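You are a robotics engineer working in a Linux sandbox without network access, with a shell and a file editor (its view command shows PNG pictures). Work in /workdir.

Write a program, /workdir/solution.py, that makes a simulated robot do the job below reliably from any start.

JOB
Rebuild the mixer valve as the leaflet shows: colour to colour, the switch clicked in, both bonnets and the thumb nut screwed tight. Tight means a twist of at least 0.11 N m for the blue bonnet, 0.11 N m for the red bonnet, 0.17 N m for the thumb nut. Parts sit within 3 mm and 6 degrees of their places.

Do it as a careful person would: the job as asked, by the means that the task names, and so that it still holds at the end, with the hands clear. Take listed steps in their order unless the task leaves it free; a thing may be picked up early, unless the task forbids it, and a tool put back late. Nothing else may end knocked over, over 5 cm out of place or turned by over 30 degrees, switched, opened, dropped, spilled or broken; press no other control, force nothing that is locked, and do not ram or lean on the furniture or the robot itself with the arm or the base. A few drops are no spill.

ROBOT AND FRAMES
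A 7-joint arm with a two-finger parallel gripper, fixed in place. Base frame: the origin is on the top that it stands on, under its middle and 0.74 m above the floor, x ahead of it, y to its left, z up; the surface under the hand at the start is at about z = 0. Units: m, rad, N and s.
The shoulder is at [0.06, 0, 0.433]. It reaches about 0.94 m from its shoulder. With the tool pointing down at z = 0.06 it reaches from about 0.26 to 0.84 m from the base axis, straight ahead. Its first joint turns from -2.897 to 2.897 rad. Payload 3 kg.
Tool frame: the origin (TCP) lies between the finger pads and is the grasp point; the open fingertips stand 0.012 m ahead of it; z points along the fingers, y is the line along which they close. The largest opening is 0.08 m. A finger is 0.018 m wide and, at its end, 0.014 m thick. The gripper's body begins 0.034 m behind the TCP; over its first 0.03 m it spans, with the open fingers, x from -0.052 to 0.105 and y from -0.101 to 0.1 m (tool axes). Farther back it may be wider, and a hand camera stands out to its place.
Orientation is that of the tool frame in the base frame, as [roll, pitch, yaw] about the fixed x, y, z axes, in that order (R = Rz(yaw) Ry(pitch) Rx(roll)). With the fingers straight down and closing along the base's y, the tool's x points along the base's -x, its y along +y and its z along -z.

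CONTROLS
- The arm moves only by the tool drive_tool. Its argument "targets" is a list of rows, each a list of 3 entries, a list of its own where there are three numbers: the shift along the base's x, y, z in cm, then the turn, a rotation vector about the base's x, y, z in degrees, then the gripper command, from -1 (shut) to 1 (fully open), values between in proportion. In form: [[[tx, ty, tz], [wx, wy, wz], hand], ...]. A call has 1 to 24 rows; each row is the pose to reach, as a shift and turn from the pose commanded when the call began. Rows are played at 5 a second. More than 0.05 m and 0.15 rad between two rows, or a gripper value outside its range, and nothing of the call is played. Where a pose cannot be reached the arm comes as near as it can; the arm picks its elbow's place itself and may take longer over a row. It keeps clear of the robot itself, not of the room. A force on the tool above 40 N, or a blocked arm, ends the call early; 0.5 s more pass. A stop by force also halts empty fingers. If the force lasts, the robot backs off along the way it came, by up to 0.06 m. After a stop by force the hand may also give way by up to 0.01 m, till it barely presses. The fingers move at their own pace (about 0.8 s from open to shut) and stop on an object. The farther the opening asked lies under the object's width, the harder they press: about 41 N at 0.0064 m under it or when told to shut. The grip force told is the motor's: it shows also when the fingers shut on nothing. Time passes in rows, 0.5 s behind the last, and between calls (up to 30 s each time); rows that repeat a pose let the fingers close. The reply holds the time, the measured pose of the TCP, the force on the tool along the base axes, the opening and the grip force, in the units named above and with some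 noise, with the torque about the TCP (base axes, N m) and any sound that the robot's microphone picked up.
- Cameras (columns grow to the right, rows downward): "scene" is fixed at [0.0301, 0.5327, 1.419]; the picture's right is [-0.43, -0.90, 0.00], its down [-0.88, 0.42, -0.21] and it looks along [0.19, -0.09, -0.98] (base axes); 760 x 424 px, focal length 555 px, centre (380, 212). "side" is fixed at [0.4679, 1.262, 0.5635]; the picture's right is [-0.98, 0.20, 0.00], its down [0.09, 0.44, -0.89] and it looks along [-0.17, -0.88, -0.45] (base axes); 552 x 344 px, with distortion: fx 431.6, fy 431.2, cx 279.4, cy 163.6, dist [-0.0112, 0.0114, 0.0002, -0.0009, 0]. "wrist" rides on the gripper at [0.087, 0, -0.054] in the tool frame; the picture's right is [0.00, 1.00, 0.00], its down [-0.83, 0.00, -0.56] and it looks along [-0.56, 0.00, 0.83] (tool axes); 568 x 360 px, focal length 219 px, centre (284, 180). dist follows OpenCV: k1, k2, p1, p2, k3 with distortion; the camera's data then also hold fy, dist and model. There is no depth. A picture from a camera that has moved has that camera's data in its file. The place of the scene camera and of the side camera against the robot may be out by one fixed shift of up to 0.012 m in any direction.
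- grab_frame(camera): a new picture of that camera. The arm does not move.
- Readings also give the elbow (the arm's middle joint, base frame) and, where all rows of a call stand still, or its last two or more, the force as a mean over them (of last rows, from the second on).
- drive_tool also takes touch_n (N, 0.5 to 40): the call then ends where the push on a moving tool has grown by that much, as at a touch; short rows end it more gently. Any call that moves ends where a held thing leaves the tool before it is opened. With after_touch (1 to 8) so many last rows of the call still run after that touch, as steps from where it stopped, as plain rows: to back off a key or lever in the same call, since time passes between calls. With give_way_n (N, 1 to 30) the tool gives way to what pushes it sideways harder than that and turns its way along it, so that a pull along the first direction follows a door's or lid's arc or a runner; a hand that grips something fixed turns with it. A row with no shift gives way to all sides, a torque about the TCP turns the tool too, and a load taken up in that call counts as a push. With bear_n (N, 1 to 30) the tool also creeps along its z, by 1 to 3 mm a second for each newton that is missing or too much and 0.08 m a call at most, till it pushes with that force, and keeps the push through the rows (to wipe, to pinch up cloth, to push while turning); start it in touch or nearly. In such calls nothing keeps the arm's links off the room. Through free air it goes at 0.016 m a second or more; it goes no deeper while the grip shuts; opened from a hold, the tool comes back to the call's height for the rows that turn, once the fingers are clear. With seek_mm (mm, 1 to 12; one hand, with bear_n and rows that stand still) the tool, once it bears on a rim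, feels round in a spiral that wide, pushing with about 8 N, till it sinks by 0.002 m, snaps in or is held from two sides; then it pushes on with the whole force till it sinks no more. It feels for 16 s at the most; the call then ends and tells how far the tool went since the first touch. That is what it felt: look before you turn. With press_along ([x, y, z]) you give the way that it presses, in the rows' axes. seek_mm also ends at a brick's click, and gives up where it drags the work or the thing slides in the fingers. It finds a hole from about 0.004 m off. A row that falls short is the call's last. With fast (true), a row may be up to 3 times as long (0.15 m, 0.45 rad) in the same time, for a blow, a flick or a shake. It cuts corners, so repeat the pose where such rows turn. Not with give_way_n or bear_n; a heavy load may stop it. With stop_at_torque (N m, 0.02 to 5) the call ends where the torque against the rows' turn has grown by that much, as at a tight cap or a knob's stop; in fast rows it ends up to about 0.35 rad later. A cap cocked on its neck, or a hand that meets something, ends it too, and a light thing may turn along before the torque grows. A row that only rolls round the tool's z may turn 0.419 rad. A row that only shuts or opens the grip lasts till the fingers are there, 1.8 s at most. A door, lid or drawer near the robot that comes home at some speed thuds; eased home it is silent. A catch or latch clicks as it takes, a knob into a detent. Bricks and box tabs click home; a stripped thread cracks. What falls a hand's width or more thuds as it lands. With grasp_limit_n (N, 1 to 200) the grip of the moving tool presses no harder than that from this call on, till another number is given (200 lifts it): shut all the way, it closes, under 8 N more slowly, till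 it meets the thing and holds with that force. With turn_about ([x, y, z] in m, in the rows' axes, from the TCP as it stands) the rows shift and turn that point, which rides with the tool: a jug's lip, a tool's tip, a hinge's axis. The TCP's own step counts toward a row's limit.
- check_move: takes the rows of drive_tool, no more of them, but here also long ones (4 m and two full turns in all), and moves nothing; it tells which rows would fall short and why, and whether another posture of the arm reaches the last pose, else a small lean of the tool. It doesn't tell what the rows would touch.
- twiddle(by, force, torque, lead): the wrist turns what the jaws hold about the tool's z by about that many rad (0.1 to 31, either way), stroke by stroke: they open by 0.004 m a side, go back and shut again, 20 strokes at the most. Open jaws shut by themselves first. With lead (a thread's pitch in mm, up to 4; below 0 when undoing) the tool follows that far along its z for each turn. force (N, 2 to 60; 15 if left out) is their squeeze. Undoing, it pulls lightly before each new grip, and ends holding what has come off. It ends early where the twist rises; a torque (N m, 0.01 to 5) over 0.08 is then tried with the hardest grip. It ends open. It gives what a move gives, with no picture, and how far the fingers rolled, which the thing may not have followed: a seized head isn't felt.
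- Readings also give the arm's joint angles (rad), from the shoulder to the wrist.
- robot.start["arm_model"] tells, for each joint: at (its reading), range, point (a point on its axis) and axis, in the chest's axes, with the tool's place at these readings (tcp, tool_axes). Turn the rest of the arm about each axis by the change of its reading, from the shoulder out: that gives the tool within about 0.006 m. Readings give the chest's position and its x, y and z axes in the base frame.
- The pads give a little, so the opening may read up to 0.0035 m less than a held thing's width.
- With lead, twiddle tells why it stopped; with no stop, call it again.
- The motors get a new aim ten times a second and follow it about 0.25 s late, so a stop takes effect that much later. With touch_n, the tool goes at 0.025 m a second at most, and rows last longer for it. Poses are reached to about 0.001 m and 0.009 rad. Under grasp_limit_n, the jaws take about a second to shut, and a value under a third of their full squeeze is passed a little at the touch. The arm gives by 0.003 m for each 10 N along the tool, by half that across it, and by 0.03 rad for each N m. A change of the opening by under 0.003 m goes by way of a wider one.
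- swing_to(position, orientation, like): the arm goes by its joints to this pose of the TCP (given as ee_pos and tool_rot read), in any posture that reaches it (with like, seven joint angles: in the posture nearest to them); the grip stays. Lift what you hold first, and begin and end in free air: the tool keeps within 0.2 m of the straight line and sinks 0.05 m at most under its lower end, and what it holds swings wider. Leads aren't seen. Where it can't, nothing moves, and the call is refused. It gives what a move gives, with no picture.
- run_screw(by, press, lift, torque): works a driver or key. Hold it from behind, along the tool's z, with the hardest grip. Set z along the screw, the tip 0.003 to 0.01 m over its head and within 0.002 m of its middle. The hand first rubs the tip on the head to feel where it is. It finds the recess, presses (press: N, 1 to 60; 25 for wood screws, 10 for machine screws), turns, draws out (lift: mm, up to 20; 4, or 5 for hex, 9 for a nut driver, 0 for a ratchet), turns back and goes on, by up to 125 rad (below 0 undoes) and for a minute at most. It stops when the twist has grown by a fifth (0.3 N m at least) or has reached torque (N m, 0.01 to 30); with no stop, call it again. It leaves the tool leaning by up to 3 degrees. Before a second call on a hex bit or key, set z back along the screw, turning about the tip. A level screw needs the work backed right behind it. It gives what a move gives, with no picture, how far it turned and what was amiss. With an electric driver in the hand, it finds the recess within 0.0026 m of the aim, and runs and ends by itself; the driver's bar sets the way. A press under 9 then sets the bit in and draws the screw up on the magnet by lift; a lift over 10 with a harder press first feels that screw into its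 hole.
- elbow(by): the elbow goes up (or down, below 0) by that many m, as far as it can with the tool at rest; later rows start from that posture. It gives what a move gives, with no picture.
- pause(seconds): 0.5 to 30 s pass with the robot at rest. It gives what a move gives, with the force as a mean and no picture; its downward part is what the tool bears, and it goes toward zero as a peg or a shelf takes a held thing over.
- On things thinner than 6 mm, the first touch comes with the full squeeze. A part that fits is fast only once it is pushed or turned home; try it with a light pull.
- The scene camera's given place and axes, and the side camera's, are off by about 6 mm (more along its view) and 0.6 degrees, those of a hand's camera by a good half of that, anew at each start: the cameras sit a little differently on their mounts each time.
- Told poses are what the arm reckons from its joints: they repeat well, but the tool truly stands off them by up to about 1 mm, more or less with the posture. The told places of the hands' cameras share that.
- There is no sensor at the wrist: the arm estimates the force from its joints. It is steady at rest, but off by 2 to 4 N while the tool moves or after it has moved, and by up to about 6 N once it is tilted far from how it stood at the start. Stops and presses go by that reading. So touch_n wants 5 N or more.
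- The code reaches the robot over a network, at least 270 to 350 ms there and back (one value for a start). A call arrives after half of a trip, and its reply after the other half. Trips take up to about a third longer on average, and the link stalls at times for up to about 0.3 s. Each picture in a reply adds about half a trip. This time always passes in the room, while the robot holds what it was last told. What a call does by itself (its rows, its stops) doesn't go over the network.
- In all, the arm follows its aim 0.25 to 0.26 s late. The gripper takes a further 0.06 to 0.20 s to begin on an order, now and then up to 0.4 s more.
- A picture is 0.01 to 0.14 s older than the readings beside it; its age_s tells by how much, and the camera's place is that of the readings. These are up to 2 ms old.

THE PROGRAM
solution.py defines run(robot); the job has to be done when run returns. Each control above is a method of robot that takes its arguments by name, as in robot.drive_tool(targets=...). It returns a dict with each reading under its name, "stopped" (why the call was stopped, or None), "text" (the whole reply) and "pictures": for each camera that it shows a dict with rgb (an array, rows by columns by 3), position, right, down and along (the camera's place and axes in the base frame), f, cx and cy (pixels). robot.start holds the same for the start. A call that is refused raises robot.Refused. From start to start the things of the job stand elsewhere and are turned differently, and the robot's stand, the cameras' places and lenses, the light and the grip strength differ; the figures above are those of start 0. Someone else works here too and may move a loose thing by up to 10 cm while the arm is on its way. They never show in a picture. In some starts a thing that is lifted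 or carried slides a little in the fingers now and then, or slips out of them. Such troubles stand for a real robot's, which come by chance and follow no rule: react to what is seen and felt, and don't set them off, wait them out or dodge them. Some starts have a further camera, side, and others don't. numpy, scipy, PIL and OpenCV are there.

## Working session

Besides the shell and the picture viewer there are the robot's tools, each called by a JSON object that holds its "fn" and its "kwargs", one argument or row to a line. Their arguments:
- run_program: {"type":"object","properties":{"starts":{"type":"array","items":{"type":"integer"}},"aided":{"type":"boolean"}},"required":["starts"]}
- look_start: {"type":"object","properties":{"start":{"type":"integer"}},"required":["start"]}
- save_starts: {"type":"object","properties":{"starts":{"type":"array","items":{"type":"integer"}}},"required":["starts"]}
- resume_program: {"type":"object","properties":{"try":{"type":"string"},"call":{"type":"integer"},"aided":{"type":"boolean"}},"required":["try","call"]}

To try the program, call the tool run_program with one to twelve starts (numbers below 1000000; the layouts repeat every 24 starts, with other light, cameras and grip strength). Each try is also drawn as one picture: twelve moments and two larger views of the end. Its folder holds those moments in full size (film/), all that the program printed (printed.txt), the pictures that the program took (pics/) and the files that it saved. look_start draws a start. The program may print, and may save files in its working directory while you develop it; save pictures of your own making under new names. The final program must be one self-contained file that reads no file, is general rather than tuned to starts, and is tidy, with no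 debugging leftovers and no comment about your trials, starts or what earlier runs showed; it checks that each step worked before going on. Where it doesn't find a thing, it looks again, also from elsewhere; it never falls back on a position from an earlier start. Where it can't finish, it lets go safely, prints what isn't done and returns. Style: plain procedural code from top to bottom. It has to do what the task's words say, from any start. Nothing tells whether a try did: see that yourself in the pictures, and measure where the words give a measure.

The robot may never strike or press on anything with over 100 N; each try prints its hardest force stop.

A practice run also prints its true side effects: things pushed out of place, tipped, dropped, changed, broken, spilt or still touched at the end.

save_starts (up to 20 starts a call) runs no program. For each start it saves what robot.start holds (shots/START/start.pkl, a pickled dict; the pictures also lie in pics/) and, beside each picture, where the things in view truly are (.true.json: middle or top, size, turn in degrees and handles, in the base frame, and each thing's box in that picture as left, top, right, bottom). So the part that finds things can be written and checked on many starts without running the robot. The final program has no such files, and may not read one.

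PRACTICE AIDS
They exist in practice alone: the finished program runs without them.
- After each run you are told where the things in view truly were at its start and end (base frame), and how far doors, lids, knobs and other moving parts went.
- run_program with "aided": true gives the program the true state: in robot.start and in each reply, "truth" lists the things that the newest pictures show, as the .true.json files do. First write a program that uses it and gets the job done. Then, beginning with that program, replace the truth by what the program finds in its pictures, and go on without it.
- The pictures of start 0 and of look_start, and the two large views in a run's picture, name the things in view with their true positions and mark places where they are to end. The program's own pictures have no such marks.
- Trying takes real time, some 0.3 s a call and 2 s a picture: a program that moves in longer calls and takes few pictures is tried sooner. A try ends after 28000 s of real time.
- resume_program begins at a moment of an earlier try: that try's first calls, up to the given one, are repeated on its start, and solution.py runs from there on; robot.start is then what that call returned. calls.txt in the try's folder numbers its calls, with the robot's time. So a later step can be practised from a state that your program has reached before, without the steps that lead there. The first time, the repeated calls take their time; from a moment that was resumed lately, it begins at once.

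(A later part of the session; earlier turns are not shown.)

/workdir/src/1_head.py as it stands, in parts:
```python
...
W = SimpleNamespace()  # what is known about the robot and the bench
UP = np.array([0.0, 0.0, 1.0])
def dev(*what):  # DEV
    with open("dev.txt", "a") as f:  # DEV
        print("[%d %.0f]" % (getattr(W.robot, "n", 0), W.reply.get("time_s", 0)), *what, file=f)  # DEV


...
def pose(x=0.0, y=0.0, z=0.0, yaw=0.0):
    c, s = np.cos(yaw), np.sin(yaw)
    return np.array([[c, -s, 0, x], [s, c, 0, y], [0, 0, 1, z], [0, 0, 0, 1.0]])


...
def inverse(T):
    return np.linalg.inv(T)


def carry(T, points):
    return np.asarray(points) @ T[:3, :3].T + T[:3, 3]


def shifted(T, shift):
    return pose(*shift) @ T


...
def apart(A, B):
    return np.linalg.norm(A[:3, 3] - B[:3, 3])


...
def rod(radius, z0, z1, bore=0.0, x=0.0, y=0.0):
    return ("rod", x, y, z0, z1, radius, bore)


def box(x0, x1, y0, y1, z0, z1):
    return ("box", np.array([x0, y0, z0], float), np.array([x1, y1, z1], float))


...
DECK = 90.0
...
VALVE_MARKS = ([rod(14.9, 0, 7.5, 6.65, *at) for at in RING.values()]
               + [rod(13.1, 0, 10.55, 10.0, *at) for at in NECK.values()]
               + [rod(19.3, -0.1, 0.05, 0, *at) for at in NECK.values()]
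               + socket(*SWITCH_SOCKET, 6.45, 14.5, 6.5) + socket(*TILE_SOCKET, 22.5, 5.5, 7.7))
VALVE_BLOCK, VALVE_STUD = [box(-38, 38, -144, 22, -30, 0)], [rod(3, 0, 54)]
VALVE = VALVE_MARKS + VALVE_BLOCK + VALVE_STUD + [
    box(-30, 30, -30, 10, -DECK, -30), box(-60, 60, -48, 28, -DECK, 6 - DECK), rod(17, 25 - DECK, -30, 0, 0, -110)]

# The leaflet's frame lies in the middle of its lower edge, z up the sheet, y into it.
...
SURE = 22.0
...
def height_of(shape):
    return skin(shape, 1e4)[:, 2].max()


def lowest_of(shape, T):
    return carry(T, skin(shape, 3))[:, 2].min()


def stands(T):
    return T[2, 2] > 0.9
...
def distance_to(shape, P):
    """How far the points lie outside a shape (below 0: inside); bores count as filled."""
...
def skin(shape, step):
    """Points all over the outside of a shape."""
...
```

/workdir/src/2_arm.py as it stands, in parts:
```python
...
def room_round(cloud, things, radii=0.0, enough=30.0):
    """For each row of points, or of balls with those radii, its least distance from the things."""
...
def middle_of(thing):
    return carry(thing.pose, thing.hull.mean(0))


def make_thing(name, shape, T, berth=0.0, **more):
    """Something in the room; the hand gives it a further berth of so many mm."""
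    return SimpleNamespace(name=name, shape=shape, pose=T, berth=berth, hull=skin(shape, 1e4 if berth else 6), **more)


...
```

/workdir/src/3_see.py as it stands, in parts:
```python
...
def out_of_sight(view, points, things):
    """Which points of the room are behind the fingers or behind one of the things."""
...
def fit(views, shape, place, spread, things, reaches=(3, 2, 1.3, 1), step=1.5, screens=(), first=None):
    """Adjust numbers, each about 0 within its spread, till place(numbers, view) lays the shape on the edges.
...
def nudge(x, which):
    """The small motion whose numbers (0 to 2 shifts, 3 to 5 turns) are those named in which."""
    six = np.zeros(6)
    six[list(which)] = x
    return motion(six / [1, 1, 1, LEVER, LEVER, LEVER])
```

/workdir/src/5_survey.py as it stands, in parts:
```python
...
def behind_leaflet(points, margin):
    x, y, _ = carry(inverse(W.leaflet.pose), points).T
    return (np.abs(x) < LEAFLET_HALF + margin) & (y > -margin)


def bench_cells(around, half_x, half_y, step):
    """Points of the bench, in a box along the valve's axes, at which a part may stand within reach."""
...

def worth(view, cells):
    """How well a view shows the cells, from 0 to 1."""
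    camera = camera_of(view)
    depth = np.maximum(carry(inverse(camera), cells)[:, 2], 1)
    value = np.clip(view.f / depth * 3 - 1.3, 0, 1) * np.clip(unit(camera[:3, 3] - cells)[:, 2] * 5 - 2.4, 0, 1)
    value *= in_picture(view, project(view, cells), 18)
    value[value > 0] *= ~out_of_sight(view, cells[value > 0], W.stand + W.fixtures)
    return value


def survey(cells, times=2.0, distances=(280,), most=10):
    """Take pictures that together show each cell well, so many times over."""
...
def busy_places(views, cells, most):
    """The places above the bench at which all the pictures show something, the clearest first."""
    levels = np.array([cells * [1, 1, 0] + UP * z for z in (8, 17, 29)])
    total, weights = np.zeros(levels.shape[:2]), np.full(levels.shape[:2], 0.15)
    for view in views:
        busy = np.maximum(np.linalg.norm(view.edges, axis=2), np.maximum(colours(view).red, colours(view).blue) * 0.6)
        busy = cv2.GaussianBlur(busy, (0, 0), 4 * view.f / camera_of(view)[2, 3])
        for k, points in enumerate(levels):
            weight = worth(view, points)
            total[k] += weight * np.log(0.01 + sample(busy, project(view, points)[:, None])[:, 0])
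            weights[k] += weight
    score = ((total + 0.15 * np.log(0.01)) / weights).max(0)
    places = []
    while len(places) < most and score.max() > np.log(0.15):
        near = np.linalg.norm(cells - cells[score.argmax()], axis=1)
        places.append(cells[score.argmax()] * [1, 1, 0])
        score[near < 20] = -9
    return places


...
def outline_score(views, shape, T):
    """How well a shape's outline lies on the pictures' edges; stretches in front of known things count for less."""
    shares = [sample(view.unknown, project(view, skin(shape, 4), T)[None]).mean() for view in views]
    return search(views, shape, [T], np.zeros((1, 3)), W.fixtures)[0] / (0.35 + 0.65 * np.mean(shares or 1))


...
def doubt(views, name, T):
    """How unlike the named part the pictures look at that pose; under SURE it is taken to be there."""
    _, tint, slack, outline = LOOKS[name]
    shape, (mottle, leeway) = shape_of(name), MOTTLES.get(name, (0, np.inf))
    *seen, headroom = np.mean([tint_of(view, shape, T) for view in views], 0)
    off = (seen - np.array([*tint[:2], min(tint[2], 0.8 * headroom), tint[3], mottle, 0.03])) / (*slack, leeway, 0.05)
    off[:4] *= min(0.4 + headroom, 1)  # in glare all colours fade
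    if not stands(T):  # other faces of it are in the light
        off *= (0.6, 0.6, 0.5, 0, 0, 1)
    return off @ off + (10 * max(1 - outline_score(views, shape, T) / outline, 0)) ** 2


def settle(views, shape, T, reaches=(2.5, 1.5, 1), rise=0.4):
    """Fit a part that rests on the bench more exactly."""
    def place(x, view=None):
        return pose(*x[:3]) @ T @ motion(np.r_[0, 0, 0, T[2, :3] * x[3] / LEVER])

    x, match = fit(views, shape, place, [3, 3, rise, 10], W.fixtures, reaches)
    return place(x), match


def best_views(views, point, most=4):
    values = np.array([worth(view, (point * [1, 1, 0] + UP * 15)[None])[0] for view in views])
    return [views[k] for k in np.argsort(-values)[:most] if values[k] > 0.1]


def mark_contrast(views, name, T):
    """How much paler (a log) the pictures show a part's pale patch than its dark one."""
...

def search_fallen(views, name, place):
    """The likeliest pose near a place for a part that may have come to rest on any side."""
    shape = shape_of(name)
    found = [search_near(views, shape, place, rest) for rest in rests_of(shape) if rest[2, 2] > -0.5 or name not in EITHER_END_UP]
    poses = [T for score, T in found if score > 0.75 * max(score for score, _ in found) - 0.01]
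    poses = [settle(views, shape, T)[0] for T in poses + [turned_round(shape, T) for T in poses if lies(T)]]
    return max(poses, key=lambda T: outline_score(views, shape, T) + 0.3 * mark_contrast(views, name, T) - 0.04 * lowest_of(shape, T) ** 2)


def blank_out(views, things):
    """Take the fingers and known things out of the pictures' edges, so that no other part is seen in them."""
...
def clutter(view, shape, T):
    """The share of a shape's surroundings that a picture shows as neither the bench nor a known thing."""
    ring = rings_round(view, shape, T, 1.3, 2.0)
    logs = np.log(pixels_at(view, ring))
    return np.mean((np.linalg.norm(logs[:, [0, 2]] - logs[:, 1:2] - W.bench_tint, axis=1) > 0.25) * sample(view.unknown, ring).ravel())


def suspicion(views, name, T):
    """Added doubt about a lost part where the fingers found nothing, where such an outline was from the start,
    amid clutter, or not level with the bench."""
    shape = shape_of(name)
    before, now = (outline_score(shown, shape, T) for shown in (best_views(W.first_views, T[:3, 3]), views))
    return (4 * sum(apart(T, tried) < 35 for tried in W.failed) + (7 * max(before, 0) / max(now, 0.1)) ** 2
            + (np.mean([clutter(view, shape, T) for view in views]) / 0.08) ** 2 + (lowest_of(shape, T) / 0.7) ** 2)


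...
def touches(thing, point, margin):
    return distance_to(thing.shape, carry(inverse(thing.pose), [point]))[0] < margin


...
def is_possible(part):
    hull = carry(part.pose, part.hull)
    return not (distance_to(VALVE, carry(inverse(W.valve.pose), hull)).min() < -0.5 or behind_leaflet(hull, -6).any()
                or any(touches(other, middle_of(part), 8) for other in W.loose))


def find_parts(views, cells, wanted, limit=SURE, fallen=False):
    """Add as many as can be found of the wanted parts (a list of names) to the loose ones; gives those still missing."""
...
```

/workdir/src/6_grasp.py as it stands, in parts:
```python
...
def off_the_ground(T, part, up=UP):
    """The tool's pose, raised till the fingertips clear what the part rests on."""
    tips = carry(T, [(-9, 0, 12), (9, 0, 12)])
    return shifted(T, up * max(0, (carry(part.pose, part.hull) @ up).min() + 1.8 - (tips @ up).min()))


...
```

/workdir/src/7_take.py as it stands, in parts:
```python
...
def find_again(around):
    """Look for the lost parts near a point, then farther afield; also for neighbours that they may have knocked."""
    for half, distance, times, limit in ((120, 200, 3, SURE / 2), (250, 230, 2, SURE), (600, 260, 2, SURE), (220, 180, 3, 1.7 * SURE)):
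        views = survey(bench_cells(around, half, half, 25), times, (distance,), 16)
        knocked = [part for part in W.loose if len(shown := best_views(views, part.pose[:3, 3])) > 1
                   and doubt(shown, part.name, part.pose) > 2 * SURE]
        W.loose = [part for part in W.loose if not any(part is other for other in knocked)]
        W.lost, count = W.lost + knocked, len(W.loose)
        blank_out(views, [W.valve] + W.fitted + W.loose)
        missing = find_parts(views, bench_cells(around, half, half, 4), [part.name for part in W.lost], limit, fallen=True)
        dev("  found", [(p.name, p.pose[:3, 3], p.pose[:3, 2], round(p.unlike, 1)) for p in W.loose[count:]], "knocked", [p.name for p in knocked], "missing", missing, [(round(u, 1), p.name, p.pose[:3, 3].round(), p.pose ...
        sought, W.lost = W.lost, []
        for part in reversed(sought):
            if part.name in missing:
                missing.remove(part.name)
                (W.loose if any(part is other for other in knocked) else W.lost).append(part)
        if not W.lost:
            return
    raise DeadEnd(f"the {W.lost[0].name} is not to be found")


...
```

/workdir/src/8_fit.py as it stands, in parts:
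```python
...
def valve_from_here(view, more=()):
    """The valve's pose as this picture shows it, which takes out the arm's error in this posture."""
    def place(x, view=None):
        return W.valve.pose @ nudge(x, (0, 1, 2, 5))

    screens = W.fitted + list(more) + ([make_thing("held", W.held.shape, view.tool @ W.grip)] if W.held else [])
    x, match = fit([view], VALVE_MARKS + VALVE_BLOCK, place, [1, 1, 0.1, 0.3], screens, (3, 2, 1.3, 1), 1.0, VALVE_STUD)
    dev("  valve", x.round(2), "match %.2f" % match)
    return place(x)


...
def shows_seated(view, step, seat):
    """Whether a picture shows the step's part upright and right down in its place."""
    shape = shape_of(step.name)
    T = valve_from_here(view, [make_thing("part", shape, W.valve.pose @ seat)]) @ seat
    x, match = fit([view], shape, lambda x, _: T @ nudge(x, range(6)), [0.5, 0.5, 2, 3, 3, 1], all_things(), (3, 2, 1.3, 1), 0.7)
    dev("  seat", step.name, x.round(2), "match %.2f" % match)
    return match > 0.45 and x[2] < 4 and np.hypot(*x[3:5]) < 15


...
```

```bash
cd /workdir; cp -r src tmp/src_0700; python3 - <<'EOF'
def edit(p,*pairs):
    s=open(p).read()
    for a,b in pairs:
        assert s.count(a)==1,(p,a,s.count(a))
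        s=s.replace(a,b)
    open(p,'w').write(s)
edit('src/1_head.py',
('''VALVE = VALVE_MARKS + VALVE_BLOCK + VALVE_STUD + [
    box(-30, 30, -30, 10, -DECK, -30), box(-60, 60, -48, 28, -DECK, 6 - DECK), rod(17, 25 - DECK, -30, 0, 0, -110)]
''','''VALVE_FOOT = [box(-60, 60, -48, 28, -DECK, 6 - DECK)]
VALVE = VALVE_MARKS + VALVE_BLOCK + VALVE_STUD + VALVE_FOOT + [box(-30, 30, -30, 10, -DECK, -30), rod(17, 25 - DECK, -30, 0, 0, -110)]
'''))
edit('src/5_survey.py',
('''def worth(view, cells):''','''def valve_cells(step):
    """Points over the valve's top and over its foot, where a fallen part may lie."""
    faces = [box(-36, 36, -142, 20, 10, 10)] + [box(x, x + 24, -48, 28, 16 - DECK, 16 - DECK) for x in (-60, 36)]
    return carry(W.valve.pose, np.unique(skin(faces, step), axis=0))


def ground_under(point):
    """The point under another on the bench, on the valve's top or on its foot."""
    x, y, z = carry(inverse(W.valve.pose), point)
    return np.r_[point[:2], DECK if z > -15 else 6.0 * (distance_to(VALVE_FOOT, np.array([[x, y, 3 - DECK]]))[0] < 0)]


def height_over_ground(shape, T):
    hull = carry(T, skin(shape, 3))
    return hull[:, 2].min() - ground_under(hull.mean(0))[2]


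def worth(view, cells):'''),
('''~out_of_sight(view, cells[value > 0], W.stand + W.fixtures)''','''~out_of_sight(view, cells[value > 0], W.stand + W.fixtures + W.fitted)'''),
('''    """The places above the bench at which all the pictures show something, the clearest first."""
    levels = np.array([cells * [1, 1, 0] + UP * z for z in (8, 17, 29)])''','''    """The places under the cells above which all the pictures show something, the clearest first."""
    levels = np.array([cells + UP * z for z in (-2, 7, 19)])'''),
('''places.append(cells[score.argmax()] * [1, 1, 0])''','''places.append(cells[score.argmax()] - UP * 10)'''),
('''np.zeros((1, 3)), W.fixtures)[0]''','''np.zeros((1, 3)), W.fixtures + W.fitted)[0]'''),
('''        off *= (0.6, 0.6, 0.5, 0, 0, 1)
''','''        off *= (0.6, 0.6, 0.5, 0, 0, 1)
    if ground_under(T[:3, 3])[2]:  # its surroundings are not the bench
        off *= (0.7, 0.7, 0, 1, 1, 0)
'''),
('''[3, 3, rise, 10], W.fixtures, reaches)''','''[3, 3, rise, 10], W.fixtures + W.fitted, reaches)'''),
('''(point * [1, 1, 0] + UP * 15)[None]''','''(ground_under(point) + UP * 15)[None]'''),
('''    return max(poses, key=lambda T: outline_score(views, shape, T) + 0.3 * mark_contrast(views, name, T) - 0.04 * lowest_of(shape, T) ** 2)''',
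'''    T = max(poses, key=lambda T: (outline_score(views, shape, T) + 0.3 * mark_contrast(views, name, T)
                                  - 0.04 * height_over_ground(shape, T) ** 2))
    return propped(views, shape, T) if touches(W.valve, T[:3, 3], 30) else T'''),
('''def search_fallen(''','''def propped(views, shape, T):
    """The pose of a part that may lean on something, if that fits the pictures clearly better than a level one."""
    middle = pose(*carry(T, [0, 0, height_of(shape) / 2]))

    def place(x, view=None):
        return middle @ nudge(x, range(6)) @ inverse(middle) @ T

    leaning = place(fit(views, shape, place, [3, 3, 3, 20, 20, 10], W.fixtures + W.fitted, (5, 4, 3, 2.5, 1.5, 1))[0])
    return leaning if outline_score(views, shape, leaning) > outline_score(views, shape, T) + 0.05 else T


def search_fallen('''),
('''    return (4 * sum(apart(T, tried) < 35 for tried in W.failed) + (7 * max(before, 0) / max(now, 0.1)) ** 2
            + (np.mean([clutter(view, shape, T) for view in views]) / 0.08) ** 2 + (lowest_of(shape, T) / 0.7) ** 2)''',
'''    more = 4 * sum(apart(T, tried) < 35 for tried in W.failed) + (7 * max(before, 0) / max(now, 0.1)) ** 2
    if touches(W.valve, T[:3, 3], 30):
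        return more + (height_over_ground(shape, T) / 2) ** 2
    return more + (np.mean([clutter(view, shape, T) for view in views]) / 0.08) ** 2 + (height_over_ground(shape, T) / 0.7) ** 2'''),
('''    return not (distance_to(VALVE, carry(inverse(W.valve.pose), hull)).min() < -0.5 or behind_leaflet(hull, -6).any()
                or any(touches(other, middle_of(part), 8) for other in W.loose))''',
'''    return not (room_round(hull[None], [W.valve] + W.fitted)[0] < -3 or behind_leaflet(hull, -6).any()
                or any(touches(other, middle_of(part), 8) for other in W.loose))'''))
edit('src/1_head.py',('''def lowest_of(shape, T):
    return carry(T, skin(shape, 3))[:, 2].min()


''',''))
edit('src/6_grasp.py',
('''    return shifted(T, up * max(0, (carry(part.pose, part.hull) @ up).min() + 1.8 - (tips @ up).min()))''',
'''    room = 3.2 if part.pose[2, 3] > DECK - 15 else 1.8
    return shifted(T, up * max(0, (carry(part.pose, part.hull) @ up).min() + room - (tips @ up).min()))'''))
edit('src/7_take.py',
('''    """Look for the lost parts near a point, then farther afield; also for neighbours that they may have knocked."""
    for half, distance, times, limit in ((120, 200, 3, SURE / 2), (250, 230, 2, SURE), (600, 260, 2, SURE), (220, 180, 3, 1.7 * SURE)):
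        views = survey(bench_cells(around, half, half, 25), times, (distance,), 16)
''','''    """Look for the lost parts on the bench near a point, on the valve, then farther afield; also for neighbours
    that they may have knocked."""
    for half, distance, times, limit in ((120, 200, 3, 0.5), (0, 170, 3, 1), (250, 230, 2, 1), (600, 260, 2, 1), (220, 180, 3, 1.7), (0, 150, 4, 2.5)):
        if not half and not touches(W.valve, around, 220):
            continue
        coarse, fine = (bench_cells(around, half, half, step) if half else valve_cells(step) for step in (25, 4))
        views = survey(coarse, times, (distance,), 16)
'''),
('''        blank_out(views, [W.valve] + W.fitted + W.loose)
        missing = find_parts(views, bench_cells(around, half, half, 4), [part.name for part in W.lost], limit, fallen=True)''',
'''        blank_out(views, [W.valve if half else make_thing("marks", VALVE_MARKS + VALVE_STUD, W.valve.pose)] + W.fitted + W.loose)
        missing = find_parts(views, fine, [part.name for part in W.lost], limit * SURE, fallen=True)'''))
edit('src/8_fit.py',
('''    dev("  valve", x.round(2), "match %.2f" % match)
''','''    dev("  valve", x.round(2), "match %.2f" % match)
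    W.clarity = match
'''),
('''match > 0.45 and''','''match > np.clip(0.73 * W.clarity, 0.33, 0.48) and'''))
EOF
grep -n "lowest_of" src/*.py; cat tmp/t26.py | head -40
```

```text
import sys,re; sys.path.insert(0,'/workdir/tools')
from data import *
import solution
solution.dev=lambda *a:None
out=[]
for run in sys.argv[2:]:
    state(run,'s'); start=list(W.loose); n0=pickle.load(open('runs/%s/ck_s.pkl'%run,'rb'))['n']
    ids=sorted(int(f.split('/')[-1][:-4]) for f in glob.glob('runs/%s/views/*.pkl'%run))
    W.first_views=[view(run,i) for i in ids if i<=n0]; blank_out(W.first_views,start)
    prev=0; known=list(start); seen={}
    for l in open('runs/%s/dev.txt'%run):
        m=re.match(r'\[(\d+) ',l)
        if not m: continue
        n=int(m.group(1))
        if 'DROP' in l: name=l.split('DROP ')[1].strip(); count=0
        if ' found ' in l and count<3:
            count+=1
            vs=[view(run,i) for i in ids if prev+1<i<=n]
            truth={(t['name'],tuple(t['centre'])):t for v in vs for t in (v.truth or [])}.values()
            things=[(NAMES.get(t['name'],t['name']).replace('micro ',''),np.array(t['centre'])*1000,t) for t in truth]
            W.loose=[p for p in start if p.name!=name and p.name!='switch' and (p.name=='nut' or any(a==p.name and np.linalg.norm((c-p.pose[:3,3])[:2])<5 for a,c,t in things))]
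            W.loose+=[p for p in start if p.name==name and any(a==p.name and np.linalg.norm((c-p.pose[:3,3])[:2])<5 for a,c,t in things)]
            if name!='switch': W.loose+=[seen.get('switch') or [p for p in start if p.name=='switch'][0]]
            W.loose+=[p for k,p in seen.items() if k not in(name,'switch')]
            W.lost=[]; W.failed=[]; W.fitted=[]
            blank_out(vs,[W.valve]+W.loose)
            around=np.mean([on_level(v,v.centre-[0,30],0)[0] for v in vs],0); half=120 if len(vs)<10 else 250
            k=len(W.loose); t=time.time(); find_parts(vs,bench_cells(around,half,half,4),[name],SURE,True)
            if len(W.loose)>k: seen[name]=W.loose[-1]
            tr=[c for a,c,t in things if a==name and c[2]>0]
            g=sorted(W.guesses,key=lambda g:g[0]); mid=lambda p:carry(p.pose,[0,0,height_of(p.shape)/2])
            true=[(u,p) for u,p in g if any(np.linalg.norm((mid(p)-c)[:2])<10 for c in tr)] if name not in('switch','nut') else g[:1]
            false=[(u,p) for u,p in g if not true or np.linalg.norm(mid(p)-mid(true[0][1]))>20]
            f=lambda L:[(round(float(u),1),mid(p).round().tolist(),round(float(outline_score(best_views(vs,mid(p)),p.shape,p.pose)),2)) for u,p in L[:1]]
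            (not true or true[0][0]>5 or (false and false[0][0]<35)) and print(run[4:],n,name,len(vs),'true',f(true),'false',f(false),'%.0fs'%(time.time()-t),flush=True)
            if false and false[0][0]<SURE*1.3:
                p=false[0][1]; out+=[crop(v,mid(p),40,200,[(p.shape,p.pose)]) for v in (best_views(vs,mid(p))*3)[:3]]
        prev=n
if out: sheet(out,6,sys.argv[1])
```

```bash
cd /workdir; ls; ls src dev tools tmp | head -120; wc -l src/*.py dev/*.py; cat tools/build.sh
```

```text
__pycache__
dev
pics
runs
shots
solution.py
src
start0
tmp
tools
dev:
a1.py
a2.py
a3.py
b1.py
c1.py
d1.py
d2.py
d3.py
e1.py
final.py
peek.py
survey.py

src:
1_head.py
2_arm.py
3_see.py
4_room.py
5_survey.py
6_grasp.py
7_take.py
8_fit.py
9_run.py

tmp:
a.png
all_scene.png
all_side.png
all_wrist.png
b.png
ba0.py
ba1.py
ba2.py
c.png
found.pkl
layouts.pkl
o0.txt
o1.txt
o2.txt
sol_021.py
sol_cov.py
src_0700
src_old
t1.py
t10.py
t11.py
t12.py
t13.py
t14.py
t15.py
t16.py
t17.py
t18.py
t19.py
t2.py
t20.py
t21.py
t22.py
t23.py
t24.py
t25.py
t26.py
t27.py
t28.py
t29.py
t3.py
t30.py
t31.py
t32.py
t33.py
t34.py
t35.out
t35.py
t36.py
t37.py
t38.py
t39.py
t4.py
t40.py
t41.py
t42.py
t43.py
t44.py
t45.py
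t46.py
t5.py
t6.py
t7.py
t8.py
t9.py

tools:
__pycache__
build.sh
cam.py
data.py
dev.py
devlib.py
eng0.py
fake.py
rec.py
show.sh
stats.py
truth.py
zoom.py
  304 src/1_head.py
  308 src/2_arm.py
  163 src/3_see.py
  152 src/4_room.py
  334 src/5_survey.py
  131 src/6_grasp.py
  208 src/7_take.py
  170 src/8_fit.py
   59 src/9_run.py
   28 dev/a1.py
   15 dev/a2.py
   14 dev/a3.py
   16 dev/b1.py
   28 dev/c1.py
   16 dev/d1.py
    7 dev/d2.py
   20 dev/d3.py
   25 dev/e1.py
   12 dev/final.py
    3 dev/peek.py
   11 dev/survey.py
 2024 total
#!/bin/bash
# build.sh [extra dev file]: join the pieces into solution.py
cd /workdir; cat src/[0-9]*.py "$@" > solution.py; python3 -m py_compile solution.py
```

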